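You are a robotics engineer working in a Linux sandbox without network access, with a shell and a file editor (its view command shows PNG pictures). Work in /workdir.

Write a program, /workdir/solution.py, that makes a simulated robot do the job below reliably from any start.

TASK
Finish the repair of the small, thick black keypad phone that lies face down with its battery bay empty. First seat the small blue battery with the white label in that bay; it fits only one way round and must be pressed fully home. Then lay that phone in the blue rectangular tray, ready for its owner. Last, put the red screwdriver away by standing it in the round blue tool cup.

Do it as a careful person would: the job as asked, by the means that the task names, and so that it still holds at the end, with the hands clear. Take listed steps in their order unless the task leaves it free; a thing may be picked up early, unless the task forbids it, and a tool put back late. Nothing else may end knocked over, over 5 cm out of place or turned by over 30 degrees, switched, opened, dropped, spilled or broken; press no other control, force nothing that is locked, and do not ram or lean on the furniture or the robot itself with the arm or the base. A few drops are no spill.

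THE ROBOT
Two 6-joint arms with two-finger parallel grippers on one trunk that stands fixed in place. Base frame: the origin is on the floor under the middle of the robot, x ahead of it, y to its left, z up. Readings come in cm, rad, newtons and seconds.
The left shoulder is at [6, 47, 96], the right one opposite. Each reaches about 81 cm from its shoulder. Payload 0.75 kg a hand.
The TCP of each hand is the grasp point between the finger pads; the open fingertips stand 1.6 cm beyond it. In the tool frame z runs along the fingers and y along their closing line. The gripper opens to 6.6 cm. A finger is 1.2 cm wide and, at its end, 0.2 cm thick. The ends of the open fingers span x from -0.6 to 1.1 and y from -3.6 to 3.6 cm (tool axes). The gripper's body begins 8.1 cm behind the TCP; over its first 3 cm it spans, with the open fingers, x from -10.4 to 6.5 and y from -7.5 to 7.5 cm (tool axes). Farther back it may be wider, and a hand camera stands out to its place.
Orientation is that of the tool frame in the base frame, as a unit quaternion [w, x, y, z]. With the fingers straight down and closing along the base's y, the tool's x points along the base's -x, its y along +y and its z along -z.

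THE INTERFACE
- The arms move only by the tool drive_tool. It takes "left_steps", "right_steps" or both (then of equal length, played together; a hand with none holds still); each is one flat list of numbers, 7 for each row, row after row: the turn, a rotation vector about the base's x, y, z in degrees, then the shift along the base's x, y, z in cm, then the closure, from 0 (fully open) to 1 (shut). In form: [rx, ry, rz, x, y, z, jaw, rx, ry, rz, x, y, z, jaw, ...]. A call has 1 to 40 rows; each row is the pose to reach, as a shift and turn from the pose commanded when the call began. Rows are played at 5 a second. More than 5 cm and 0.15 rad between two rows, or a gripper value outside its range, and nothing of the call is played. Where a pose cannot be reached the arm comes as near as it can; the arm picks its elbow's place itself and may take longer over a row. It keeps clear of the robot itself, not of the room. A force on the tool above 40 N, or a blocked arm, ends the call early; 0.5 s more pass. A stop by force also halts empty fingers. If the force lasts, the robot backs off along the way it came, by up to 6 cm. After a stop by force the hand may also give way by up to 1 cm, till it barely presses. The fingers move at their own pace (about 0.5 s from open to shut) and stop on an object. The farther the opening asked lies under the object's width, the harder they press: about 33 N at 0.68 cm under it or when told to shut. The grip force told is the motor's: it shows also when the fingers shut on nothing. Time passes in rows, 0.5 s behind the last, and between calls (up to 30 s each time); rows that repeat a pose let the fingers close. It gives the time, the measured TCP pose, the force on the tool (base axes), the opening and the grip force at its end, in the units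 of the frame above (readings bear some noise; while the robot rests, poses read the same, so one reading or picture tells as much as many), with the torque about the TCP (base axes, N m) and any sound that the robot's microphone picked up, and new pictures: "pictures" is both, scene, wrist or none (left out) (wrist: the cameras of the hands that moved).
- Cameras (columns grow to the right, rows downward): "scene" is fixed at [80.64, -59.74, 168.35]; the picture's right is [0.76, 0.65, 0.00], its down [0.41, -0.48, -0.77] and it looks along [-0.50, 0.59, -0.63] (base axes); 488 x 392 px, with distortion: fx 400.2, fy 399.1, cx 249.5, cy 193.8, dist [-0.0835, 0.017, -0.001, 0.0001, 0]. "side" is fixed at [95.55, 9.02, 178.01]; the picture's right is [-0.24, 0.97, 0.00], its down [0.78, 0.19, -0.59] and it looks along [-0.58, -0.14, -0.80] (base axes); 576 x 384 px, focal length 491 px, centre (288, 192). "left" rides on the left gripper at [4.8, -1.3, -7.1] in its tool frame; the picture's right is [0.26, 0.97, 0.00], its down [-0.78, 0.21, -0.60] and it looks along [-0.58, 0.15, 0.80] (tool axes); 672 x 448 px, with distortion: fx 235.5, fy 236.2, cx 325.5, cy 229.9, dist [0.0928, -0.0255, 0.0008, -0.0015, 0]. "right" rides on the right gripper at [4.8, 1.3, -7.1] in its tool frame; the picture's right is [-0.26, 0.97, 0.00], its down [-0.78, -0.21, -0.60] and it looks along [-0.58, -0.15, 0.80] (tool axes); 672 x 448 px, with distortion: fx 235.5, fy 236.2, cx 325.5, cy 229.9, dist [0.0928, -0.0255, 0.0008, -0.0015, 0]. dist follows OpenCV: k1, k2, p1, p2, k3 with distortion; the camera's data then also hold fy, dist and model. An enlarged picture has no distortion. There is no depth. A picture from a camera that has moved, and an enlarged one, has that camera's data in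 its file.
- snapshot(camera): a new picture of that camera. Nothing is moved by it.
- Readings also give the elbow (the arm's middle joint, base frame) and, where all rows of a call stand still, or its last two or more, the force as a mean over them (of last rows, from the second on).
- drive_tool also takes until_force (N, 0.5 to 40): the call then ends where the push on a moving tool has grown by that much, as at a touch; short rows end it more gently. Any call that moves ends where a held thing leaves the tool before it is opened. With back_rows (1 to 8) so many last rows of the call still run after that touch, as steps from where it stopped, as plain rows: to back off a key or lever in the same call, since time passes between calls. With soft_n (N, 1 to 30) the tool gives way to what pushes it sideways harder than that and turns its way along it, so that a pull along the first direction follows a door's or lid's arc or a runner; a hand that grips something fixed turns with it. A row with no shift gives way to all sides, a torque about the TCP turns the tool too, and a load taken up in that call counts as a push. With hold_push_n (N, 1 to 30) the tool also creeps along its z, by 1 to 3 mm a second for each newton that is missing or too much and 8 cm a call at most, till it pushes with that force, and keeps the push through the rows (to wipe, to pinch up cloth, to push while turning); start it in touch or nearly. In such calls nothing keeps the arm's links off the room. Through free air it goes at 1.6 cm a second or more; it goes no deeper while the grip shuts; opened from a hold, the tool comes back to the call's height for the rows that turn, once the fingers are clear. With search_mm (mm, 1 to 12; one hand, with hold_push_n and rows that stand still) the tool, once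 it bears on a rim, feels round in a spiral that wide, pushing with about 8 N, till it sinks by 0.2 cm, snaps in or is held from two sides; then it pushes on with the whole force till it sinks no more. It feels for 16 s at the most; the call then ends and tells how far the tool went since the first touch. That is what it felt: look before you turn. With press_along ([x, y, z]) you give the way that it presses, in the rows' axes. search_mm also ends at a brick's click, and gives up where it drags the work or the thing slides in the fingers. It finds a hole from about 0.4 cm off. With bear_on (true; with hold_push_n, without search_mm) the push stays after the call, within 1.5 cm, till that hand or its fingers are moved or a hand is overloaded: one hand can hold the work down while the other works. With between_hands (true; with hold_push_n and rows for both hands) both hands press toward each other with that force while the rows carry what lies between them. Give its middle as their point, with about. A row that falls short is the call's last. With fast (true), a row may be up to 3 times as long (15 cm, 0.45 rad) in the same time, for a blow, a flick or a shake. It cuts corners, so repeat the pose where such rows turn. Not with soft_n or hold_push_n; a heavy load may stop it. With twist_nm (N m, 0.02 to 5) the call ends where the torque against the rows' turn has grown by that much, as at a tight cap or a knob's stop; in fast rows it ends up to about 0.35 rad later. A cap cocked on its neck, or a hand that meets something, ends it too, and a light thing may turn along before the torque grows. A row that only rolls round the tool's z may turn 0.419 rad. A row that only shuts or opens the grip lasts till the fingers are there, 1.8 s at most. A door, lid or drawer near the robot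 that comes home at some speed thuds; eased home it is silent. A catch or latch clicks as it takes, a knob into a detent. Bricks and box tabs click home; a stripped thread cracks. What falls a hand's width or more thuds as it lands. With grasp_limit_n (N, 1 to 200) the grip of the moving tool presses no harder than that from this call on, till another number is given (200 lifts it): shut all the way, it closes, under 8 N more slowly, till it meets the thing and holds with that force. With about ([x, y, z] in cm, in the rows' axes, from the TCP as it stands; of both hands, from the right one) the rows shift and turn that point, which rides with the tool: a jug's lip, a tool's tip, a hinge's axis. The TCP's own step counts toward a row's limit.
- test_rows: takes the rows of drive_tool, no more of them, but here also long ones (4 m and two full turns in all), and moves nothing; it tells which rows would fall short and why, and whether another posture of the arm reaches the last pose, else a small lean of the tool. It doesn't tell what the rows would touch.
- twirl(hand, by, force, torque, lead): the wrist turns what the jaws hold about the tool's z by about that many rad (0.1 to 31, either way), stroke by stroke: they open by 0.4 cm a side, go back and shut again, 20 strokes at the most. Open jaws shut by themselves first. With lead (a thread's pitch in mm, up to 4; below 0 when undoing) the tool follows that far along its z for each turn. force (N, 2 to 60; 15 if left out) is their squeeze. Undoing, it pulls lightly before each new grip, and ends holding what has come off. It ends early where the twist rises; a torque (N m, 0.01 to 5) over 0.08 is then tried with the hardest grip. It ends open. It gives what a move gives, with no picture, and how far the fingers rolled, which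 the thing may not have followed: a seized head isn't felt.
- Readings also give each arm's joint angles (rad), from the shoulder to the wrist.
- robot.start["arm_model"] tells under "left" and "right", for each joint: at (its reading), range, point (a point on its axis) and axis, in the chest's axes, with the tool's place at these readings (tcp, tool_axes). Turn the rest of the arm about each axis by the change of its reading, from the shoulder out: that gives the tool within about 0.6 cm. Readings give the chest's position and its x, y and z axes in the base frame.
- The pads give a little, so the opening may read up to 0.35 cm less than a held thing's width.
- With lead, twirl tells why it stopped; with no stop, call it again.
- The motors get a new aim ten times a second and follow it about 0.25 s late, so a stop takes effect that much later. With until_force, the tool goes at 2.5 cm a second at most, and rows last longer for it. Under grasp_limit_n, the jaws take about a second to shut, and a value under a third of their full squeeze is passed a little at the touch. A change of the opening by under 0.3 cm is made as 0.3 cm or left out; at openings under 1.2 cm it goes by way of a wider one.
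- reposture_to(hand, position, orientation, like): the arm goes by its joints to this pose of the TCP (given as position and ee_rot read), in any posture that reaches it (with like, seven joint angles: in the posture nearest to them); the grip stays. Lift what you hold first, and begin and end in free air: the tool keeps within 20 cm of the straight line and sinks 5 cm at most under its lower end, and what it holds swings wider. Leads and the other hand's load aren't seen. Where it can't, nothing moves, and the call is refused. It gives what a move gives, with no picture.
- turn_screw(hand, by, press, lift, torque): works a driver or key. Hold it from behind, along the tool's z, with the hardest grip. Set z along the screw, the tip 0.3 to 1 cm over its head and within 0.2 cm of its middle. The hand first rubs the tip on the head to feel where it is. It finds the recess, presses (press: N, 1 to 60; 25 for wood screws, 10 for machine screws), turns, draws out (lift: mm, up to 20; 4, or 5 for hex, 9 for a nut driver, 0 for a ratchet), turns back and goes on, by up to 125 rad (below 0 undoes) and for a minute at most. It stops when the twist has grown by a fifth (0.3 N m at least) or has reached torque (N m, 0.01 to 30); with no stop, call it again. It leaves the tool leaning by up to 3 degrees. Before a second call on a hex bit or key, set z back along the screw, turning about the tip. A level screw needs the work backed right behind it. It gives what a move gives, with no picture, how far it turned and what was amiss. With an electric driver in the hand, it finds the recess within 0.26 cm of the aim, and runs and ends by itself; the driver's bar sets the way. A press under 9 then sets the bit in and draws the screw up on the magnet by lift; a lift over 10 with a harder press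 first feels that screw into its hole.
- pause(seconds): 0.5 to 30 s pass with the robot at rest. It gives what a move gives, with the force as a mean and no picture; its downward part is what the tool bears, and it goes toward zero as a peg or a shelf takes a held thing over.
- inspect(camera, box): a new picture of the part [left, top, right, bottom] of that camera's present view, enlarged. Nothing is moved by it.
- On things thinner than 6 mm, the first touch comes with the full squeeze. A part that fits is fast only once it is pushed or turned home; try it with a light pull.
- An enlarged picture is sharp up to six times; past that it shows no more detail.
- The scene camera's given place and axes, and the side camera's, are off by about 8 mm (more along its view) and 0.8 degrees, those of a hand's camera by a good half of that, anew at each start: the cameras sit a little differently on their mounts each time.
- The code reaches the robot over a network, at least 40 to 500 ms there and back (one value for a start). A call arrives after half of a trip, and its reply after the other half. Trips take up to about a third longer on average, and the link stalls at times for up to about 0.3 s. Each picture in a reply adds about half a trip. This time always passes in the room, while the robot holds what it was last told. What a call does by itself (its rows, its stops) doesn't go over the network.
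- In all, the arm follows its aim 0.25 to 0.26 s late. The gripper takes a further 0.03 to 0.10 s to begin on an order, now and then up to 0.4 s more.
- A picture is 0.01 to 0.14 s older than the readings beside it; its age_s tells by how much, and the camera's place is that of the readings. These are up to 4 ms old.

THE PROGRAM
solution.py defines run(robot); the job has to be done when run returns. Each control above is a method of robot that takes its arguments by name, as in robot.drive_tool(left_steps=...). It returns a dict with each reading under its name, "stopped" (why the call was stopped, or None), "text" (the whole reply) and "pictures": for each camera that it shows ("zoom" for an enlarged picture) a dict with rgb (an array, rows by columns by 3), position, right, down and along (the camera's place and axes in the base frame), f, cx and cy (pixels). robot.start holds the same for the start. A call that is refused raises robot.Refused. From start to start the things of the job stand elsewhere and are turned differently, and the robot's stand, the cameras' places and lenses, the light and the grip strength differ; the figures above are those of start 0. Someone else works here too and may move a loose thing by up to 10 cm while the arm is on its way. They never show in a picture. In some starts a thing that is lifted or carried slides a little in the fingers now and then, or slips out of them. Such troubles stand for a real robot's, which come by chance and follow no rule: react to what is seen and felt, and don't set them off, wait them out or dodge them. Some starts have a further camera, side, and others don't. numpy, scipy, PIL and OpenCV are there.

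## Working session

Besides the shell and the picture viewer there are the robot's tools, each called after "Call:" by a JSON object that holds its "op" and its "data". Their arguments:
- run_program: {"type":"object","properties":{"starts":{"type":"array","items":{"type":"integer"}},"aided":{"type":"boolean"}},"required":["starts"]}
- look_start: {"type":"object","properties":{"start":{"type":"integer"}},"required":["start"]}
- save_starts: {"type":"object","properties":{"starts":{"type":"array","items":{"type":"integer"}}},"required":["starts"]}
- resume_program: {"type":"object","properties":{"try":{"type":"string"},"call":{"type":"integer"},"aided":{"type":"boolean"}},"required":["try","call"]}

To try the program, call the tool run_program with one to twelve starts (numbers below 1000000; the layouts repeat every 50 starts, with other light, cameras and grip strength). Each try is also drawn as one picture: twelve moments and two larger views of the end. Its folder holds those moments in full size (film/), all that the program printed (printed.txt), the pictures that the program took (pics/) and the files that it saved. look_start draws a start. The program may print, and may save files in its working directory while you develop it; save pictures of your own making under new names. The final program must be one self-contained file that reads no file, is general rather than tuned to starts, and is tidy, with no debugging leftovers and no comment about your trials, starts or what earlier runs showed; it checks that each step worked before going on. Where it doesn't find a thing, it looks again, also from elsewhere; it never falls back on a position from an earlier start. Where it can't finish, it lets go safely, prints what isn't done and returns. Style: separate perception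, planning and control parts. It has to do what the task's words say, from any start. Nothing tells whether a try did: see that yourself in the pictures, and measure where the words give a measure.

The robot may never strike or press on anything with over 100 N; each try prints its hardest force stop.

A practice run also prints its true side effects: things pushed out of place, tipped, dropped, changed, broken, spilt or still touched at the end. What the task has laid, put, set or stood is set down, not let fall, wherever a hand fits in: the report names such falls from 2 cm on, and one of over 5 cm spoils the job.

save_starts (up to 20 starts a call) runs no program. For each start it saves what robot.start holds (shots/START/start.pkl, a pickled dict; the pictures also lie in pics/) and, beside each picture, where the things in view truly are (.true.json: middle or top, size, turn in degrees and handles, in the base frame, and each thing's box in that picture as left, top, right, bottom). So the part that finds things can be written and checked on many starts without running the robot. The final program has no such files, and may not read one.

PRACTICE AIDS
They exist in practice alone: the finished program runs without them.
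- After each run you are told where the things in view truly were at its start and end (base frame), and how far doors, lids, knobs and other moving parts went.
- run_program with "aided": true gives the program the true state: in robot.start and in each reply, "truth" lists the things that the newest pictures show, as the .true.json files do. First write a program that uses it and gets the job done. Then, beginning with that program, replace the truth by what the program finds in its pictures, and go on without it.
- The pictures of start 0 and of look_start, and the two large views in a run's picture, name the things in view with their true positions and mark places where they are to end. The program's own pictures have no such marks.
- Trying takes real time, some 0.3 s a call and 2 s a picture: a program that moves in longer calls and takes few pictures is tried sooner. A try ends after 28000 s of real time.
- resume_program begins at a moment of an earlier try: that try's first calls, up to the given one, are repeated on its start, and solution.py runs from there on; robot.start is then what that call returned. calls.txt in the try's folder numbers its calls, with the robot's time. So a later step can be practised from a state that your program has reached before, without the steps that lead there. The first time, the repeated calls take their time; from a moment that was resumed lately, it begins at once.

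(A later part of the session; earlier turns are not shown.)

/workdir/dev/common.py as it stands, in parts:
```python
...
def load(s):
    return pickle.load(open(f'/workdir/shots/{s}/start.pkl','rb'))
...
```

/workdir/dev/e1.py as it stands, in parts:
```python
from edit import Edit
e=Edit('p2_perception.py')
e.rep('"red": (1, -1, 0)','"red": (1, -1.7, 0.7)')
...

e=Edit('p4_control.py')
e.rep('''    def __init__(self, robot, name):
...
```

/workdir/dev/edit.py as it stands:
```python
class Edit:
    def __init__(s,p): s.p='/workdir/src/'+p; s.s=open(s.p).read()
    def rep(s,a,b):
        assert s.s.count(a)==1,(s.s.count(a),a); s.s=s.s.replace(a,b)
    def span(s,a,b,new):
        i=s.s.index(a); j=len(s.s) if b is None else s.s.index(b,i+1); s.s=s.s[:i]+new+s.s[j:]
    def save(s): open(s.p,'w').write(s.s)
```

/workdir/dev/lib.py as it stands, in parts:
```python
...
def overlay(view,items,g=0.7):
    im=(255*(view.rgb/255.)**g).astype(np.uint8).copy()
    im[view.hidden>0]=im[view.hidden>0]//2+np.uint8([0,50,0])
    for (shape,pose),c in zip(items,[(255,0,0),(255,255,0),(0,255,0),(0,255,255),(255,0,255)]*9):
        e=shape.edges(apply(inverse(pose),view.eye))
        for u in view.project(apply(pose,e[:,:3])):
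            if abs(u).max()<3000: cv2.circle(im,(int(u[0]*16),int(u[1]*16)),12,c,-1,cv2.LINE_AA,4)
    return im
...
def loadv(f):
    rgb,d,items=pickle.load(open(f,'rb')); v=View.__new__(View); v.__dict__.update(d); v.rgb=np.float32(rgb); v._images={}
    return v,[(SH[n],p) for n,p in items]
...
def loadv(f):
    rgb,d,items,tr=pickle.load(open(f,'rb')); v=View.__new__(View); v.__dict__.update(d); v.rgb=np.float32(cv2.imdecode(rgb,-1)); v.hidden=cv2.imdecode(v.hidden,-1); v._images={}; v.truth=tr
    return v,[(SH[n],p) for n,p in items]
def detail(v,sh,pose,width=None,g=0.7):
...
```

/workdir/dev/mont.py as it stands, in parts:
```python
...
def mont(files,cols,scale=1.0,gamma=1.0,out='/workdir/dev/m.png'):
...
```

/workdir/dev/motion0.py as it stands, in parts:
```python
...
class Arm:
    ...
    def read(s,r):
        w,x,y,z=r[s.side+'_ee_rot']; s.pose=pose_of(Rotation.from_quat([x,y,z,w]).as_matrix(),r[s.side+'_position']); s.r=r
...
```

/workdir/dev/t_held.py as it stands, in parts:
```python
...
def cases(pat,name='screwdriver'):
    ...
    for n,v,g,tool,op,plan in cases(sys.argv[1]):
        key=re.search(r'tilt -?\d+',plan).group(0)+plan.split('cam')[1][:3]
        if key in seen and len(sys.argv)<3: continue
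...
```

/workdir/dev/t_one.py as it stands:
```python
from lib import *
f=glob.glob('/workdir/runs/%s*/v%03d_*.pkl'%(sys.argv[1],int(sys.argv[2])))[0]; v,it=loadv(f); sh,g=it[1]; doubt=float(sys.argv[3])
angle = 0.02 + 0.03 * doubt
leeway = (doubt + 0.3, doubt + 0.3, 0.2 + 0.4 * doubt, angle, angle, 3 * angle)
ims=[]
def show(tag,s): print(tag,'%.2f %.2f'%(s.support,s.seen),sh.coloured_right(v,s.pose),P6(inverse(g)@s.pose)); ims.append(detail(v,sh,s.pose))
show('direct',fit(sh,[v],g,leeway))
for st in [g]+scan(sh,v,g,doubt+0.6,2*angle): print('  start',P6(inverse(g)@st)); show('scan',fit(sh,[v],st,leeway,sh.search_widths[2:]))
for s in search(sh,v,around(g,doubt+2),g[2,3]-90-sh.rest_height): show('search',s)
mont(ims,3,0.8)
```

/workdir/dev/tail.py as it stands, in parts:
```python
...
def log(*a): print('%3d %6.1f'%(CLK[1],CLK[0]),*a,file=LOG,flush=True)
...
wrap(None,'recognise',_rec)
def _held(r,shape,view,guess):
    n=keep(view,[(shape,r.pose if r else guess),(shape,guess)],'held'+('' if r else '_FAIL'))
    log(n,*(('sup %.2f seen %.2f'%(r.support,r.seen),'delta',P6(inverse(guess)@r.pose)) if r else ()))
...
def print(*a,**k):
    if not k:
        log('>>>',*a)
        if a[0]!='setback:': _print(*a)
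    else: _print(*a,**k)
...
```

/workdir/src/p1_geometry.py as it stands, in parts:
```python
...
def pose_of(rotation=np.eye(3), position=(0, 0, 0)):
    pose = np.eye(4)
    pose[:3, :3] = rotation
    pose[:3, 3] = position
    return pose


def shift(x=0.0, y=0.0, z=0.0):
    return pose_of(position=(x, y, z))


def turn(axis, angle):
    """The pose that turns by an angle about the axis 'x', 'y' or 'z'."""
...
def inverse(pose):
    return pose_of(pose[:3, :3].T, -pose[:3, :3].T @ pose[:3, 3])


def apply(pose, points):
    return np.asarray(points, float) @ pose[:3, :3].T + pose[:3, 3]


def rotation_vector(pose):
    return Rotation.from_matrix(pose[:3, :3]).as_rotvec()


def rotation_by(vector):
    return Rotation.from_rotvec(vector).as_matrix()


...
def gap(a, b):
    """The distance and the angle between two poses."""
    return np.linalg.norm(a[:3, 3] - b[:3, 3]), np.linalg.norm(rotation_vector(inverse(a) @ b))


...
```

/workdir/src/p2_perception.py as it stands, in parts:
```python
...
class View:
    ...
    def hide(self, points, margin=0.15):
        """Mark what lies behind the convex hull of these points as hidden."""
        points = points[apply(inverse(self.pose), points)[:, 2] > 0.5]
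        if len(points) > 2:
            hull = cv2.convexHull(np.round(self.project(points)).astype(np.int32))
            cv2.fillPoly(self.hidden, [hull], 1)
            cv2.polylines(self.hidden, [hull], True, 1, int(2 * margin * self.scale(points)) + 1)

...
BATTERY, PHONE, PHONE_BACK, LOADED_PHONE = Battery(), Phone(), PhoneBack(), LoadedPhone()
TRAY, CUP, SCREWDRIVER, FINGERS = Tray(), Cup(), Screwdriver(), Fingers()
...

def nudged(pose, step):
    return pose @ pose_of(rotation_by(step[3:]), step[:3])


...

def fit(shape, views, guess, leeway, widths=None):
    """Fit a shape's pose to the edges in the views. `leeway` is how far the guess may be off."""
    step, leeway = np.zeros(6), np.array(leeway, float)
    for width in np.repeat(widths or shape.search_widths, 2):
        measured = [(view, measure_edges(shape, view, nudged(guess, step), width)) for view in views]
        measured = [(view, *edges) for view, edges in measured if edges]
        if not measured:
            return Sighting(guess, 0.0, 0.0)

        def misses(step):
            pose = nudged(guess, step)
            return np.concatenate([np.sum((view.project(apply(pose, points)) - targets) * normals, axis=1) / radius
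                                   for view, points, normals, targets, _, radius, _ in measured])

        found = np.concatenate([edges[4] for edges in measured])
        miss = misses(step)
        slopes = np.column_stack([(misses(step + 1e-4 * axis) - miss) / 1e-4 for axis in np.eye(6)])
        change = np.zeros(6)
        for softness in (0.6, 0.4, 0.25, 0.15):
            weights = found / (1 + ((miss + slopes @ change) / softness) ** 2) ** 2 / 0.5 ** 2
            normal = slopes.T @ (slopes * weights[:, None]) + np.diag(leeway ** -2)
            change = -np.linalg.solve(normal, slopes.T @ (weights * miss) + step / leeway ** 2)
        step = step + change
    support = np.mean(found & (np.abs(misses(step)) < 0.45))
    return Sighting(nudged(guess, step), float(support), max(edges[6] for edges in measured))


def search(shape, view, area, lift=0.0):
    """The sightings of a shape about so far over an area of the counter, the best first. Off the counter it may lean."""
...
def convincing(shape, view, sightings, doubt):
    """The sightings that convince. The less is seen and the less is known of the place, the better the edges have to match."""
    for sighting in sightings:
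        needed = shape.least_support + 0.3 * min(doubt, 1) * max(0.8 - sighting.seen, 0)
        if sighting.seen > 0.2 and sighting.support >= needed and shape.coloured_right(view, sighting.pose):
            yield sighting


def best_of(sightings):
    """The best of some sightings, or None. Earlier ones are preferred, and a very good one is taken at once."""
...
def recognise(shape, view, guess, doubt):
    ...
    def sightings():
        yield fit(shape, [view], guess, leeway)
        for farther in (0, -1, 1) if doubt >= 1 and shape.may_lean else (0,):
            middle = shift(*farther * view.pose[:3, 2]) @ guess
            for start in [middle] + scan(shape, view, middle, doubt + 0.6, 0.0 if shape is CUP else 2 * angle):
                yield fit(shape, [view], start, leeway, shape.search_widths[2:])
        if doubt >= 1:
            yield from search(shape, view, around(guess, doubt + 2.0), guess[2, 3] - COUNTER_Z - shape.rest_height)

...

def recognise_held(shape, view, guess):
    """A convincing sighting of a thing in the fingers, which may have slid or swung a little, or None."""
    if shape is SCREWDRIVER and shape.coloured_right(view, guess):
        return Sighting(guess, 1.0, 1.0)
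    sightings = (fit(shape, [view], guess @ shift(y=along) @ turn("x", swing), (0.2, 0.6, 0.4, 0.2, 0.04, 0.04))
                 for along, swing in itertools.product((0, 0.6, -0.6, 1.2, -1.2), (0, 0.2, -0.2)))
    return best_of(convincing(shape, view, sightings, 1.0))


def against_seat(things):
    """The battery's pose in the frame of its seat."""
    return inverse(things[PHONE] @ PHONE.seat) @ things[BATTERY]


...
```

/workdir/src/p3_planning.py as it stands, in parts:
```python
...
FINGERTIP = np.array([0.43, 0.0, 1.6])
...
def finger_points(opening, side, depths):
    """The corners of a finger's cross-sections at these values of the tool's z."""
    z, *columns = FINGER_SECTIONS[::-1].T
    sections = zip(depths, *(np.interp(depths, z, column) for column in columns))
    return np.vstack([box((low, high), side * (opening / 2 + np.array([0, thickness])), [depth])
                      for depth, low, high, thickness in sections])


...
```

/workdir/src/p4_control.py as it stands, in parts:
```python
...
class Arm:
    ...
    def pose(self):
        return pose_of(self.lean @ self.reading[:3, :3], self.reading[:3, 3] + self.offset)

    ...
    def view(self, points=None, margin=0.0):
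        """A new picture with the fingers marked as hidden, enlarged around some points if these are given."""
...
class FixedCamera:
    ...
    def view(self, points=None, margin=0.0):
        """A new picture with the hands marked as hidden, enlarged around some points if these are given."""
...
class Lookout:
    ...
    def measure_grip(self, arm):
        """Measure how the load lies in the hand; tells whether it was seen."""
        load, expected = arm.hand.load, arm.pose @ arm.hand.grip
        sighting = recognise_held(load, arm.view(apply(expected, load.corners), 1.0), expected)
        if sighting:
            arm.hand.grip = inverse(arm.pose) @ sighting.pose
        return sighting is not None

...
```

View /workdir/dev/m.png

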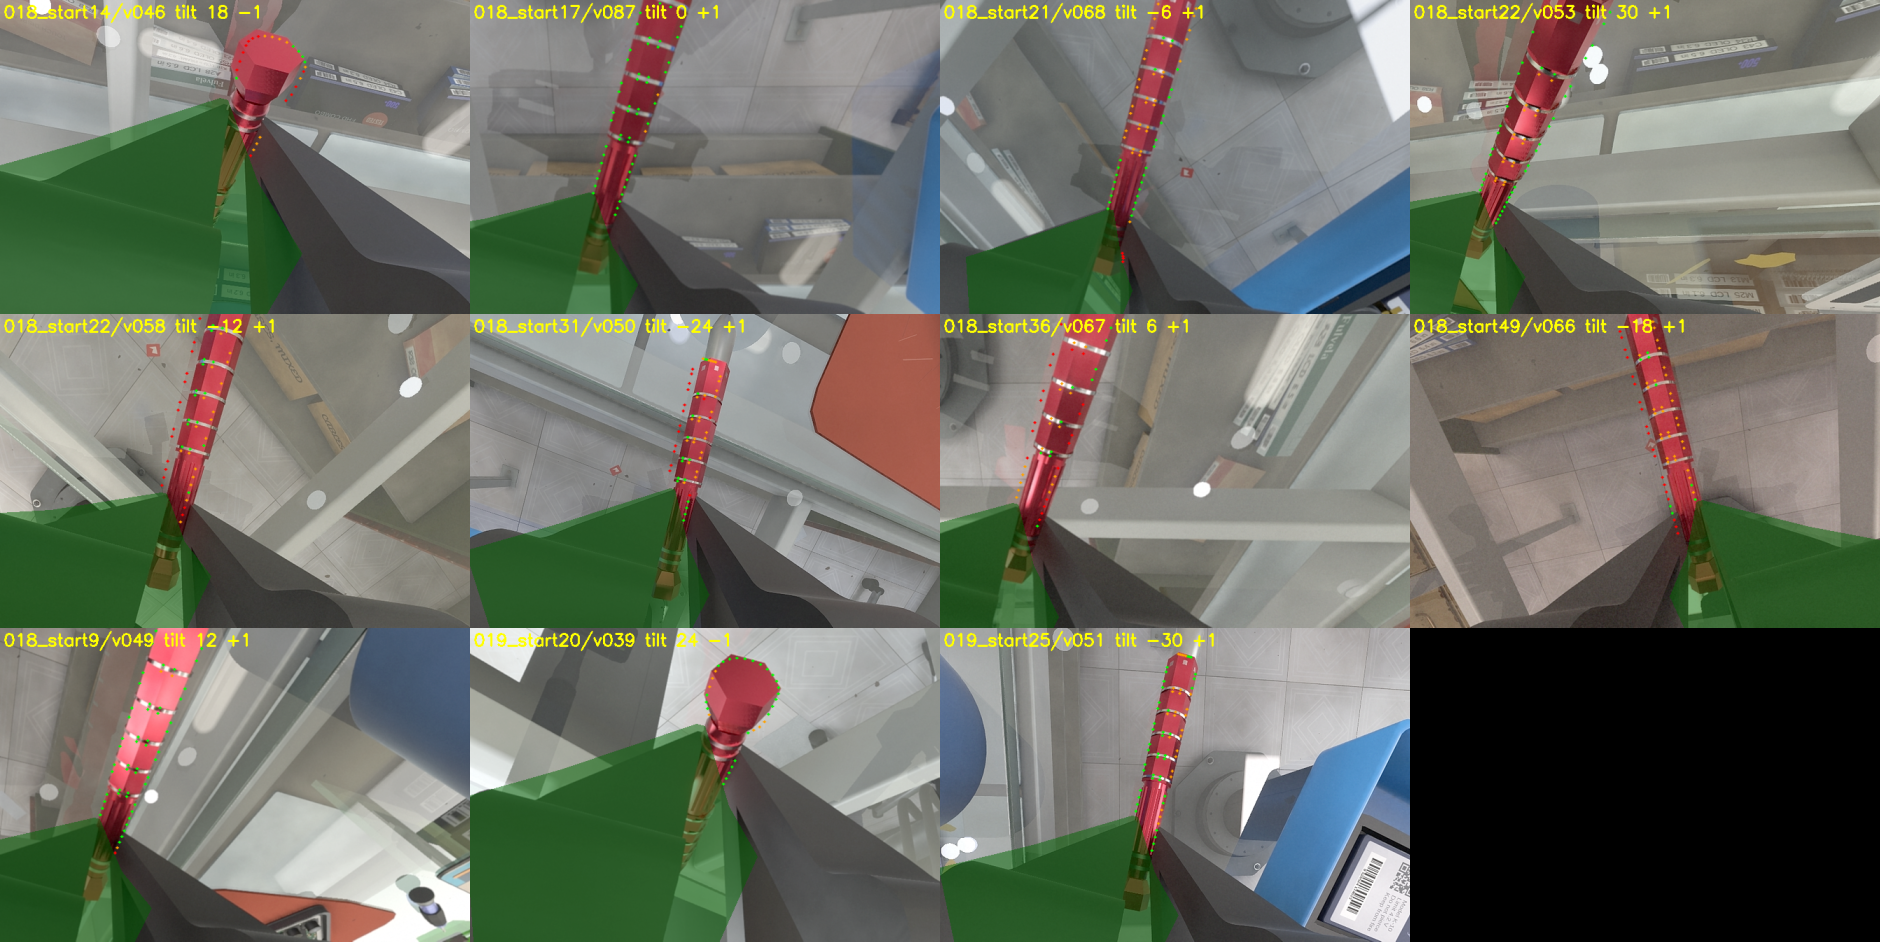

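```bash
cd /workdir/dev; cat > t_held2.py <<'EOF'
from t_held import *
import t_held
def fitp(shape,views,guess,leeway,widths,pivot):
    global nudged
    import lib
    old=lib.nudged
    lib.nudged=lambda pose,step: pose@shift(*pivot)@pose_of(rotation_by(step[3:]),step[:3])@shift(*-pivot)
    try: return fit(shape,views,guess,leeway,widths)
    finally: lib.nudged=old
ims=[]; rows=[]
for n,v,g,tool,op,plan in cases(sys.argv[1]):
    key=re.search(r'tilt -?\d+',plan).group(0)+plan.split('cam')[1][:3]
    v.hidden[:]=0
    pivot=apply(inverse(g)@tool,(0.43,0,0.9))*(0,1,0)
    S=[]
    t0=time.time()
    for swing,along in itertools.product((0,0.2,-0.2,0.4,-0.4,0.6,-0.6),(0,0.35,-0.35,0.7,-0.7)):
        st=g@shift(*pivot)@turn('x',swing)@shift(*-pivot)@shift(y=along)
        S.append(fitp(SCREWDRIVER,[v],st,(0.3,0.4,0.3,0.15,0.01,0.04),(0.3,0.2,0.12),pivot))
    def desc(s):
        d=inverse(g@shift(*pivot))@s.pose@shift(*pivot); return np.r_[s.support,s.seen,d[:3,3],np.degrees(rotation_vector(d))[[0,2]]]
    S.sort(key=lambda s:-s.support); b=desc(S[0])
    alt=next((desc(s) for s in S if abs(desc(s)[5]-b[5])>10),None)
    print(n,key,b,'alt',alt[[0,1,3,5]] if alt is not None else None,'%.1fs'%(time.time()-t0))
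    if '-1' in key[-3:] or abs(b[5])>8:
        im=detail(v,SCREWDRIVER,S[0].pose); cv2.putText(im,n+' '+key,(5,25),0,0.8,(255,255,0),2); ims.append(im)
mont(ims[:16],4,0.7)
EOF
timeout 550 python t_held2.py '01[89]_*' | cut -c1-150
```

```text
018_start14/v046 tilt 18 -1 [ 0.4   1.    0.11 -0.19 -0.06 -7.61  1.73] alt [0.28 1.   0.01 8.27] 0.5s
018_start14/v048 tilt 18 -1 [ 0.33  1.   -0.03 -0.11  0.05 -4.62  1.61] alt [0.29 1.   0.08 6.17] 0.4s
018_start14/v050 tilt 18 -1 [ 0.32  1.   -0.06  0.08 -0.11  0.72  0.32] alt [  0.17   1.    -0.54 -25.73] 0.4s
018_start14/v052 tilt 18 -1 [ 0.32  1.   -0.02 -0.15 -0.02 -3.72  1.33] alt [0.24 1.   0.01 7.11] 0.4s
018_start17/v087 tilt 0 +1 [0.81 0.79 0.02 0.02 0.09 1.86 0.55] alt [ 0.59  0.86 -0.48 12.05] 0.4s
018_start17/v089 tilt 0 +1 [0.84 0.8  0.05 0.09 0.04 7.18 0.34] alt [ 0.56  0.99 -0.59 25.13] 0.4s
018_start17/v091 tilt 0 +1 [ 0.85  0.8   0.08  0.12 -0.01  7.07  0.42] alt [ 0.56  0.77  0.33 -3.  ] 0.4s
018_start17/v093 tilt 0 +1 [ 0.85  0.8   0.08  0.07 -0.03  7.26  0.54] alt [ 0.66  0.76  0.59 -7.45] 0.4s
018_start21/v068 tilt -6 +1 [ 0.85  0.88 -0.03  0.06 -0.02  0.77  0.28] alt [ 0.68  1.   -0.46 11.6 ] 0.4s
018_start21/v070 tilt -6 +1 [ 0.8   0.87  0.08  0.21  0.01 11.11 -1.48] alt [ 0.58  0.89  0.32 -6.52] 0.4s
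018_start21/v072 tilt -6 +1 [ 0.85  0.87 -0.05  0.16  0.01 10.61 -1.4 ] alt [ 0.63  0.88  0.18 -0.8 ] 0.4s
018_start21/v074 tilt -6 +1 [ 0.86  0.87  0.08  0.23  0.04 10.83 -1.55] alt [ 0.59  0.89  0.34 -7.61] 0.4s
018_start22/v053 tilt 30 +1 [ 0.78  0.89  0.02 -0.02 -0.1  -0.46  0.06] alt [  0.66   0.76   0.74 -16.25] 0.4s
018_start22/v054 tilt 30 +1 [ 0.78  0.89  0.18  0.06 -0.2  -0.49  0.09] alt [  0.64   0.76   0.81 -16.12] 0.4s
018_start22/v058 tilt -12 +1 [ 0.84  0.85  0.25  0.05 -0.01  0.5   0.23] alt [ 0.7   0.88 -0.48 13.58] 0.4s
018_start22/v060 tilt -12 +1 [ 0.82  0.8   0.1   0.26  0.09 16.21  0.57] alt [ 0.64  0.86 -0.17 26.27] 0.4s
018_start22/v062 tilt -12 +1 [ 0.81  0.79  0.11  0.23  0.11 17.15  0.49] alt [0.48 0.83 0.34 0.2 ] 0.4s
018_start22/v064 tilt -12 +1 [ 0.78  0.79  0.11  0.17  0.14 18.13  0.63] alt [ 0.48  0.83  0.28 -0.94] 0.4s
018_start27/v050 tilt 0 +1 [0.84 0.85 0.05 0.03 0.   0.23 0.08] alt [  0.57   0.86   0.2  -14.15] 0.4s
018_start27/v052 tilt 0 +1 [ 0.81  0.85  0.1  -0.03  0.05 -0.43  0.24] alt [  0.66   0.86   0.08 -10.48] 0.4s
018_start27/v054 tilt 0 +1 [ 0.86  0.85  0.02 -0.02  0.08  0.21  0.22] alt [ 0.56  1.   -0.8  19.44] 0.4s
018_start27/v056 tilt 0 +1 [ 0.81  0.85  0.07  0.    0.08 -0.33  0.19] alt [  0.67   0.87   0.15 -12.92] 0.4s
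018_start31/v050 tilt -24 +1 [0.77 1.   0.25 0.06 0.07 0.13 0.6 ] alt [ 0.67  1.   -0.51 12.85] 0.4s
018_start31/v052 tilt -24 +1 [ 0.72  1.    0.21  0.01 -0.05  0.23  0.06] alt [ 0.66  1.   -0.52 15.53] 0.4s
018_start31/v054 tilt -24 +1 [ 0.77  1.    0.24  0.   -0.03  0.07  0.41] alt [ 0.7   1.   -0.55 13.62] 0.4s
018_start31/v056 tilt -24 +1 [ 0.77  1.    0.19  0.03 -0.02  0.18  0.58] alt [ 0.71  1.   -0.53 14.11] 0.4s
018_start33/v103 tilt 30 +1 [ 0.76  0.86  0.08  0.07  0.02 -0.2   0.36] alt [  0.49   0.88  -0.41 -12.72] 0.4s
018_start33/v104 tilt 30 +1 [ 0.76  0.86  0.05  0.13 -0.    0.16  0.35] alt [ 0.5   1.    0.62 21.37] 0.4s
018_start33/v109 tilt -12 +1 [ 0.82  0.77  0.2   0.    0.07  2.81 -0.02] alt [ 0.58  0.84  0.06 -9.76] 0.4s
018_start33/v111 tilt -12 +1 [ 0.83  0.77  0.12  0.15  0.3  20.4  -0.07] alt [0.59 0.77 0.19 8.98] 0.4s
018_start33/v113 tilt -12 +1 [ 0.8   0.76  0.1   0.13  0.34 22.1  -0.39] alt [ 0.52  0.76  0.71 40.29] 0.4s
018_start33/v115 tilt -12 +1 [ 0.8   0.76  0.12  0.13  0.32 21.75 -0.32] alt [ 0.61  0.9  -0.67 33.48] 0.4s
018_start36/v067 tilt 6 +1 [0.82 0.77 0.12 0.09 0.14 1.46 0.22] alt [ 0.58  0.79 -0.07 -9.58] 0.4s
018_start36/v069 tilt 6 +1 [ 0.8   0.77  0.06  0.16 -0.06 -1.67 -0.53] alt [ 0.65  0.85 -0.35  8.38] 0.4s
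018_start36/v071 tilt 6 +1 [0.83 0.77 0.04 0.18 0.   1.43 0.19] alt [ 0.51  0.75  0.89 23.43] 0.4s
018_start36/v073 tilt 6 +1 [0.83 0.77 0.03 0.14 0.05 2.48 0.1 ] alt [ 0.56  0.9  -0.85 15.85] 0.4s
018_start40/v046 tilt 0 +1 [ 0.74  0.83 -0.06 -0.02 -0.03 -0.48 -0.54] alt [ 0.69  0.87 -0.53 10.35] 0.4s
018_start40/v048 tilt 0 +1 [ 0.75  0.83 -0.02  0.11  0.12  0.69 -0.31] alt [  0.45   1.    -0.75 -13.69] 0.4s
018_start40/v050 tilt 0 +1 [ 0.74  0.83  0.    0.1   0.12  0.08 -0.41] alt [ 0.33  0.87 -0.05 21.1 ] 0.4s
018_start40/v052 tilt 0 +1 [ 0.75  0.83 -0.01  0.07  0.15  0.05 -0.13] alt [  0.47   1.    -0.8  -13.6 ] 0.4s
018_start47/v054 tilt -6 +1 [ 0.87  0.89 -0.02 -0.02  0.14  1.97  0.  ] alt [ 0.67  0.82  0.82 12.24] 0.4s
018_start47/v056 tilt -6 +1 [0.86 0.89 0.09 0.13 0.15 3.14 0.66] alt [ 0.6   1.   -0.66 22.36] 0.4s
018_start47/v058 tilt -6 +1 [0.88 0.89 0.04 0.14 0.13 2.43 0.3 ] alt [ 0.6   0.88  0.45 17.93] 0.4s
018_start47/v060 tilt -6 +1 [0.86 0.89 0.05 0.09 0.11 2.01 0.35] alt [ 0.62  1.   -0.69 21.99] 0.4s
018_start49/v066 tilt -18 +1 [ 0.9   0.89  0.19 -0.08  0.01  2.41 -0.45] alt [  0.63   1.    -0.04 -22.  ] 0.4s
018_start49/v069 tilt -18 +1 [ 0.89  0.89  0.15  0.07  0.07  3.2  -0.34] alt [ 0.63  1.   -0.43 16.59] 0.4s
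018_start49/v071 tilt -18 +1 [ 0.85  0.89  0.13  0.04  0.09  3.15 -0.28] alt [  0.61   1.     0.06 -21.23] 0.4s
018_start49/v073 tilt -18 +1 [ 0.85  0.89  0.08 -0.01  0.06  3.13 -0.62] alt [ 0.67  1.   -0.49 17.21] 0.4s
018_start9/v049 tilt 12 +1 [ 0.76  0.87 -0.01 -0.02 -0.05 -0.55 -0.48] alt [ 0.43  0.99 -0.21 12.58] 0.4s
018_start9/v050 tilt 12 +1 [ 0.8   0.87  0.04 -0.14 -0.09 -1.89 -0.97] alt [0.59 0.77 0.88 9.3 ] 0.5s
018_start9/v055 tilt -18 +1 [ 0.85  0.88  0.08 -0.02  0.06  1.24  0.02] alt [  0.56   0.94   0.46 -13.6 ] 0.4s
018_start9/v057 tilt -18 +1 [ 0.81  0.88 -0.01  0.18  0.1   1.19  0.43] alt [  0.57   1.     0.21 -21.12] 0.4s
018_start9/v059 tilt -18 +1 [0.8  0.88 0.04 0.03 0.07 0.79 0.35] alt [ 0.54  0.9  -0.46 15.93] 0.4s
018_start9/v061 tilt -18 +1 [ 0.8   0.88 -0.    0.12  0.11  1.2   0.41] alt [ 0.64  0.94 -0.37 15.15] 0.4s
019_start18/v127 tilt -12 +1 [ 0.82  0.9   0.14 -0.    0.07  2.08  0.62] alt [ 0.6   0.87  0.21 17.41] 0.4s
019_start18/v129 tilt -12 +1 [ 0.73  0.9   0.02  0.14  0.02  1.23 -0.62] alt [ 0.58  1.    0.19 -9.34] 0.4s
019_start18/v131 tilt -12 +1 [ 0.76  0.9   0.05  0.1  -0.02  1.15 -0.24] alt [ 0.59  1.    0.14 -9.37] 0.4s
019_start18/v133 tilt -12 +1 [ 0.77  0.9   0.08  0.04 -0.    2.27  0.76] alt [ 0.58  0.77  0.98 22.41] 0.4s
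019_start19/v046 tilt 18 -1 [0.72 1.   0.06 0.01 0.02 0.53 0.86] alt [  0.52   1.    -0.18 -12.62] 0.4s
019_start19/v048 tilt 18 -1 [0.68 1.   0.14 0.07 0.16 0.64 0.62] alt [  0.6    1.    -0.07 -11.66] 0.4s
019_start19/v050 tilt 18 -1 [0.64 1.   0.11 0.02 0.07 0.8  0.43] alt [  0.52   1.    -0.21 -12.76] 0.4s
019_start19/v052 tilt 18 -1 [0.62 1.   0.08 0.07 0.12 0.07 0.75] alt [  0.57   1.    -0.15 -12.58] 0.4s
019_start20/v039 tilt 24 -1 [ 0.48  1.    0.04 -0.1   0.07  0.21  0.47] alt [  0.47   1.    -0.26 -10.83] 0.4s
019_start20/v041 tilt 24 -1 [ 0.47  1.   -0.11 -0.    0.04 21.69  0.42] alt [ 0.28  1.   -0.24  1.08] 0.4s
019_start20/v045 tilt 24 -1 [ 0.51  1.   -0.06 -0.    0.1  20.52  0.79] alt [ 0.33  1.   -0.12  1.4 ] 0.4s
019_start20/v047 tilt 24 -1 [ 0.51  1.   -0.07 -0.04  0.05 21.09  0.9 ] alt [ 0.26  0.95 -0.56  2.77] 0.4s
019_start23/v040 tilt -24 +1 [ 0.9   0.92  0.17 -0.08 -0.04  1.97  0.24] alt [  0.63   1.     0.03 -20.7 ] 0.4s
019_start23/v042 tilt -24 +1 [ 0.84  0.89  0.08  0.04 -0.11  2.67  0.35] alt [ 0.63  0.9  -0.14 12.83] 0.4s
019_start23/v044 tilt -24 +1 [ 0.84  0.89  0.04  0.08 -0.1   2.79  0.31] alt [  0.61   1.     0.17 -20.28] 0.4s
019_start23/v046 tilt -24 +1 [ 0.78  0.89  0.1   0.04 -0.08  2.51  0.28] alt [ 0.6   1.   -0.42 20.86] 0.4s
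019_start24/v049 tilt 6 +1 [ 0.82  1.    0.03  0.01 -0.01 -0.01  0.3 ] alt [  0.62   0.88   0.51 -14.23] 0.4s
019_start24/v053 tilt 6 +1 [ 0.79  0.9  -0.07  0.27 -0.09  7.42  1.43] alt [ 0.5   0.98  0.1  -7.58] 0.4s
019_start24/v055 tilt 6 +1 [ 0.77  0.99 -0.04  0.05 -0.11 -0.76 -0.03] alt [  0.7    0.87   0.64 -11.33] 0.4s
019_start24/v057 tilt 6 +1 [ 0.74  0.99  0.03  0.27 -0.17 -0.71 -0.18] alt [  0.68   0.87   0.86 -10.97] 0.4s
019_start25/v051 tilt -30 +1 [0.78 1.   0.07 0.03 0.02 0.19 0.96] alt [ 0.58  0.87  0.62 12.06] 0.4s
019_start25/v053 tilt -30 +1 [ 0.76  1.   -0.08  0.03  0.03  0.19  0.85] alt [  0.49   1.     0.56 -19.97] 0.4s
019_start25/v055 tilt -30 +1 [ 0.77  1.   -0.08  0.    0.06  0.16  0.95] alt [  0.49   1.     0.53 -19.93] 0.4s
019_start25/v057 tilt -30 +1 [ 0.79  1.   -0.09 -0.02  0.03  0.12  0.82] alt [ 0.53  1.   -0.07 10.92] 0.4s
019_start26/v050 tilt -18 +1 [ 0.77  0.89 -0.09 -0.03  0.02  2.36  0.39] alt [ 0.56  0.87  0.82 -8.63] 0.4s
019_start26/v052 tilt -18 +1 [ 0.66  0.89  0.02 -0.02  0.08  1.81  0.3 ] alt [  0.48   1.     0.02 -20.82] 0.4s
019_start26/v054 tilt -18 +1 [ 0.71  0.88  0.04 -0.03  0.12  2.99  0.7 ] alt [  0.48   1.     0.01 -20.79] 0.4s
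019_start26/v056 tilt -18 +1 [ 0.77  0.89  0.02 -0.09  0.1   2.4   0.52] alt [ 0.46  0.94 -0.61 15.34] 0.4s
019_start28/v054 tilt -6 +1 [ 0.82  0.77 -0.02 -0.02  0.08  0.62  0.21] alt [ 0.67  0.85 -0.59 10.67] 0.4s
019_start28/v058 tilt -6 +1 [ 0.82  0.77  0.03  0.02  0.21  0.24 -0.17] alt [ 0.65  0.85 -0.54 10.99] 0.4s
019_start28/v061 tilt -6 +1 [0.77 0.77 0.07 0.04 0.15 1.83 0.07] alt [  0.63   0.8    0.13 -11.27] 0.4s
019_start28/v063 tilt -6 +1 [0.82 0.77 0.08 0.06 0.18 1.67 0.34] alt [  0.63   0.8    0.14 -11.06] 0.4s
019_start29/v048 tilt 18 -1 [ 0.64  1.    0.1   0.04 -0.02  0.48  2.33] alt [  0.56   1.    -0.21 -12.51] 0.4s
019_start29/v050 tilt 18 -1 [ 0.52  1.    0.17  0.19 -0.    0.49  2.2 ] alt [  0.4    1.    -0.18 -13.05] 0.4s
019_start29/v052 tilt 18 -1 [ 0.6   1.    0.16  0.11  0.06 -0.09  2.41] alt [  0.41   1.    -0.18 -13.09] 0.4s
019_start29/v054 tilt 18 -1 [ 0.57  1.    0.17  0.13  0.07 -0.23  2.45] alt [  0.41   1.    -0.33 -11.57] 0.4s
019_start30/v047 tilt 18 -1 [ 0.51  1.    0.19  0.   -0.11  0.34  0.36] alt [ 0.26  1.    0.03 12.26] 0.4s
019_start30/v049 tilt 18 -1 [ 0.38  0.88 -0.09  0.18  0.14 28.95 -1.28] alt [ 0.36  1.   -0.1  11.77] 0.5s
019_start30/v051 tilt 18 -1 [ 0.45  1.   -0.02  0.18 -0.26 11.82 -0.38] alt [ 0.42  1.    0.04 22.06] 0.4s
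019_start30/v053 tilt 18 -1 [ 0.51  1.   -0.05  0.2  -0.26 12.31 -0.56] alt [ 0.36  0.79 -0.59 23.36] 0.4s
019_start32/v049 tilt -18 +1 [ 0.74  0.71 -0.11  0.66  0.12 -0.35  0.26] alt [  0.56   0.86   0.23 -11.21] 0.4s
019_start32/v051 tilt -18 +1 [0.64 0.77 0.01 0.09 0.01 8.28 1.4 ] alt [ 0.56  0.8   0.49 -8.26] 0.4s
019_start32/v053 tilt -18 +1 [0.68 0.77 0.01 0.04 0.15 3.73 0.74] alt [ 0.53  0.8   0.47 -8.32] 0.4s
019_start32/v055 tilt -18 +1 [ 0.59  0.69 -0.02  0.75  0.07  3.6   0.78] alt [ 0.58  0.8   0.45 -8.37] 0.4s
019_start34/v049 tilt -6 +1 [ 0.86  0.83 -0.02  0.05  0.05 -0.56  0.07] alt [ 0.77  0.88 -0.52  9.54] 0.4s
019_start34/v051 tilt -6 +1 [ 0.78  0.83 -0.03  0.03  0.21 -0.12  0.59] alt [ 0.67  0.88 -0.53  9.97] 0.4s
019_start34/v053 tilt -6 +1 [ 0.83  0.83  0.02  0.03  0.2  -0.39  0.36] alt [ 0.69  0.87 -0.52 10.32] 0.4s
019_start34/v055 tilt -6 +1 [ 0.86  0.83 -0.01 -0.01  0.23 -0.11  0.42] alt [ 0.8   0.87 -0.56 10.09] 0.4s
```

```bash
cd /workdir/dev; python - <<'EOF'
from edit import Edit
e=Edit('p2_perception.py')
e.rep('''def nudged(pose, step):
    return pose @ pose_of(rotation_by(step[3:]), step[:3])
''','''def nudged(pose, step, pivot):
    """A pose shifted by a step's first half, and turned by its second half about a point of the pose's frame."""
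    rotation = rotation_by(step[3:])
    return pose @ pose_of(rotation, step[:3] + pivot - rotation @ pivot)
''')
e.rep("def fit(shape, views, guess, leeway, widths=None):","def fit(shape, views, guess, leeway, widths=None, pivot=np.zeros(3)):")
e.s=e.s.replace("nudged(guess, step)","nudged(guess, step, pivot)")
e.rep("if doubt >= 1 and shape.may_lean else (0,):","if doubt >= 1 else (0,):")
e.span("def recognise_held(","def against_seat",'''def recognise_held(shape, view, guess, pivot):
    """A convincing sighting of a thing in the fingers, which may have slid, or swung about a point of it; or None."""
    sightings = (fit(shape, [view], nudged(guess, np.array([0, slide, 0, swing, 0, 0]), pivot),
                     (0.25, 0.5, 0.35, 0.17, 0.04, 0.04), shape.search_widths[1:], pivot)
                 for swing, slide in itertools.product((0, 0.2, -0.2, 0.4, -0.4, 0.6, -0.6), (0, 0.35, -0.35, 0.75, -0.75, 1.2, -1.2)))
    if shape is SCREWDRIVER:
        # It is seen through the gap between the fingers, and how much of it they hide is not known.
        view.hidden[:] = 0
        return best_of(sighting for sighting in sightings if sighting.support > 0.3 and sighting.seen > 0.5)
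    return best_of(convincing(shape, view, sightings, 1.0))


''')
e.save()
e=Edit('p4_control.py')
e.rep("""        sighting = recognise_held(load, arm.view(apply(expected, load.corners), 1.0), expected)
""","""        pivot = apply(inverse(arm.hand.grip), FINGERTIP) * (0, 1, 0)
        sighting = recognise_held(load, arm.view(apply(expected, load.corners), 1.5), expected, pivot)
""")
e.save()
EOF
sed -i 's/^def _held(r,shape,view,guess):/def _held(r,shape,view,guess,pivot):/' tail.py
cat > t_held2.py <<'EOF'
from t_held import *
import lib
for n,v,g,tool,op,plan in cases(sys.argv[1],sys.argv[2]):
    sh={'scr':SCREWDRIVER,'bat':BATTERY}.get(plan.split()[0][:3]) or (LOADED_PHONE if 'with' in plan else PHONE)
    key=re.search(r'tilt -?\d+',plan).group(0)+plan.split('cam')[1][:3]
    pivot=apply(inverse(g)@tool,FINGERTIP)*(0,1,0); t0=time.time()
    s=recognise_held(sh,v,g,pivot)
    old=loadv(glob.glob('/workdir/runs/'+n+'*')[0])[1][0][1]
    def desc(p):
        d=inverse(g@shift(*pivot))@p@shift(*pivot); return np.r_[d[:3,3],np.degrees(rotation_vector(d))[[0,2]]]
    if s is None: print(n,key,'NONE',desc(old)); continue
    if sh is SCREWDRIVER and (abs(desc(s.pose)[3])>5 or abs(desc(s.pose)[1])>0.35) or sh is not SCREWDRIVER and (gap(s.pose,old)[0]>0.06 or gap(s.pose,old)[1]>0.015): print(n,key,'%.2f %.2f'%(s.support,s.seen),desc(s.pose),'old',desc(old),'%.1fs'%(time.time()-t0))
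EOF
(timeout 550 python t_held2.py '01[89]_*' screwdriver > /tmp/a.txt & (timeout 250 python t_held2.py '01[789]_*' battery; timeout 300 python t_held2.py '01[789]_*' phone) > /tmp/b.txt; wait); cat /tmp/a.txt; echo; cat /tmp/b.txt; python t_one.py 019_start20 42 3.5 | head -5; python t_views.py 019_start20 Cup 48
```

```text
018_start14/v046 tilt 18 -1 0.42 1.00 [ 0.07 -0.11 -0.19 -6.61  1.46] old [ 0.  0. -0.  0.  0.] 0.8s
018_start17/v089 tilt 0 +1 0.84 0.80 [0.04 0.09 0.04 7.24 0.34] old [ 0. -0. -0.  0.  0.] 0.8s
018_start17/v091 tilt 0 +1 0.85 0.80 [ 0.08  0.12 -0.01  7.12  0.42] old [ 0. -0.  0.  0.  0.] 0.8s
018_start17/v093 tilt 0 +1 0.85 0.80 [ 0.08  0.07 -0.03  7.32  0.55] old [-0.  0. -0.  0.  0.] 0.8s
018_start21/v070 tilt -6 +1 0.79 0.87 [ 0.08  0.21  0.01 10.93 -1.47] old [-0. -0.  0.  0.  0.] 0.8s
018_start21/v072 tilt -6 +1 0.85 0.87 [-0.05  0.16  0.02 10.85 -1.42] old [ 0. -0. -0.  0.  0.] 0.8s
018_start21/v074 tilt -6 +1 0.85 0.87 [ 0.08  0.21  0.03 10.27 -1.52] old [-0.  0. -0.  0.  0.] 0.8s
018_start22/v060 tilt -12 +1 0.82 0.80 [ 0.09  0.25  0.14 16.47  0.56] old [ 0.  0. -0.  0.  0.] 0.8s
018_start22/v062 tilt -12 +1 0.84 0.80 [ 0.12  0.22  0.11 16.43  0.42] old [-0.  0. -0.  0.  0.] 0.8s
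018_start22/v064 tilt -12 +1 0.82 0.79 [ 0.11  0.16  0.15 17.4   0.53] old [-0.  0. -0.  0.  0.] 0.8s
018_start33/v111 tilt -12 +1 0.80 0.77 [ 0.11  0.14  0.34 20.33 -0.06] old [-0.  0.  0.  0.  0.] 0.7s
018_start33/v113 tilt -12 +1 0.80 0.77 [ 0.09  0.11  0.34 21.39 -0.29] old [-0. -0.  0.  0.  0.] 0.8s
018_start33/v115 tilt -12 +1 0.79 0.77 [ 0.11  0.1   0.33 21.23 -0.25] old [-0.  0.  0.  0.  0.] 0.7s
019_start20/v039 tilt 24 -1 0.49 1.00 [-0.03 -0.11 -0.19 -6.81  2.53] old [ 0. -0.  0.  0.  0.] 0.8s
019_start20/v041 tilt 24 -1 0.47 1.00 [-0.12 -0.02  0.14 21.69  0.44] old [ 0.  0. -0.  0.  0.] 0.8s
019_start20/v045 tilt 24 -1 0.51 1.00 [-0.13  0.08  0.09 22.69 -0.13] old [ 0.  0. -0.  0.  0.] 0.8s
019_start20/v047 tilt 24 -1 0.50 1.00 [-0.08 -0.05  0.13 21.45  0.87] old [ 0.  0. -0.  0.  0.] 0.7s
019_start24/v053 tilt 6 +1 0.81 0.91 [-0.06  0.24 -0.14  6.86  1.42] old [0. 0. 0. 0. 0.] 0.8s
019_start30/v049 tilt 18 -1 0.40 1.00 [-0.15  0.27  0.01 21.39  0.44] old [ 0. -0. -0.  0.  0.] 0.8s
019_start30/v051 tilt 18 -1 0.45 1.00 [-0.03  0.21 -0.26 12.5  -0.62] old [ 0. -0. -0.  0.  0.] 0.8s
019_start30/v053 tilt 18 -1 0.50 1.00 [-0.06  0.22 -0.24 12.38 -0.58] old [-0. -0. -0.  0.  0.] 0.8s
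019_start32/v053 tilt -18 +1 0.71 0.77 [0.02 0.06 0.03 7.63 1.36] old [ 0.  0. -0.  0.  0.] 0.8s
019_start32/v055 tilt -18 +1 0.59 0.69 [-0.02  0.75  0.08  3.72  0.82] old [0. 0. 0. 0. 0.] 0.7s

018_start21/v049 tilt -12 +1 0.74 0.87 [-0.06 -0.12 -0.24 -6.34  0.19] old [-0.04 -0.04 -0.62 -2.7  -0.05] 0.8s
018_start27/v040 tilt -12 -1 0.82 0.89 [-0.03 -0.08  0.02 -0.37 -0.1 ] old [-0.06 -0.04 -0.04  0.12 -0.3 ] 0.8s
018_start36/v048 tilt -18 -1 NONE [ 0.07  0.16 -0.95 -1.71 -0.05]
018_start21/v049 tilt -12 +1 0.74 0.87 [-0.06 -0.12 -0.24 -6.34  0.19] old [-0.04 -0.04 -0.62 -2.7  -0.05] 0.8s
018_start27/v040 tilt -12 -1 0.82 0.89 [-0.03 -0.08  0.02 -0.37 -0.1 ] old [-0.06 -0.04 -0.04  0.12 -0.3 ] 0.8s
018_start36/v048 tilt -18 -1 NONE [ 0.07  0.16 -0.95 -1.71 -0.05]
direct 0.74 0.54 False [-0.35 -1.12  0.02 -0.93  1.47 -2.94]
  start [0. 0. 0. 0. 0. 0.]
scan 0.76 0.53 False [-0.35 -1.07  0.04 -0.3   1.37  1.82]
  start [-0.33 -1.07  0.05  0.    0.   -7.53]
scan 0.76 0.54 False [-0.36 -1.08  0.04 -0.56  1.46 -6.79]
_start20 v042_Cup_FAIL  old None new None None gerr 1.7 
_start20 v048_Cup_FAIL  old None new None None gerr 1.9 
('Cup', 'far') 6 ok 6 sup pct [1. 1. 1.] t 0.03
('Cup', 'near') 4 ok 2 sup pct [0.86 0.87 0.89] t 0.16
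```

```bash
cd /workdir/dev; cat > t_mask.py <<'EOF'
from t_held import *
import cv2
ims=[]
def mk(run,n,side,op):
    L=open('/workdir/runs/'+run+'/log.txt').read().split('\n')
    fing=[np.array(l.split('[')[1].rstrip(']').split(),float) for l in L if ' fingers 0' in l or ' fingers 1' in l]
    f=fing[side=='right']; s=1 if side=='left' else -1
    v,it=loadv(glob.glob('/workdir/runs/%s/v%03d*'%(run,n))[0])
    cam=pose_of(Rotation.from_matrix(np.column_stack([(0.259*s,0.966,0),(-0.776,0.208*s,-0.596),(-0.576,0.154*s,0.803)])).as_matrix(),(4.8,-1.3*s,-7.1))
    tool=v.pose@inverse(inverse(pose_of(rotation_by(np.radians(f[3:])),f[:3]))@cam)
    ims.append(overlay(v,it[:1],0.5))
    for sd in (-1,1): v.hide(apply(tool,finger_points(op,sd,(-5,-7))))
    ims.append(overlay(v,it[:1],0.5))
mk('019_start20',42,'left',0.69); mk('019_start20',44,'left',0.69); mk('018_start49',67,'right',0.69)
mont(ims,2,0.9)
EOF
python t_mask.py
```

```text
(no output)
```

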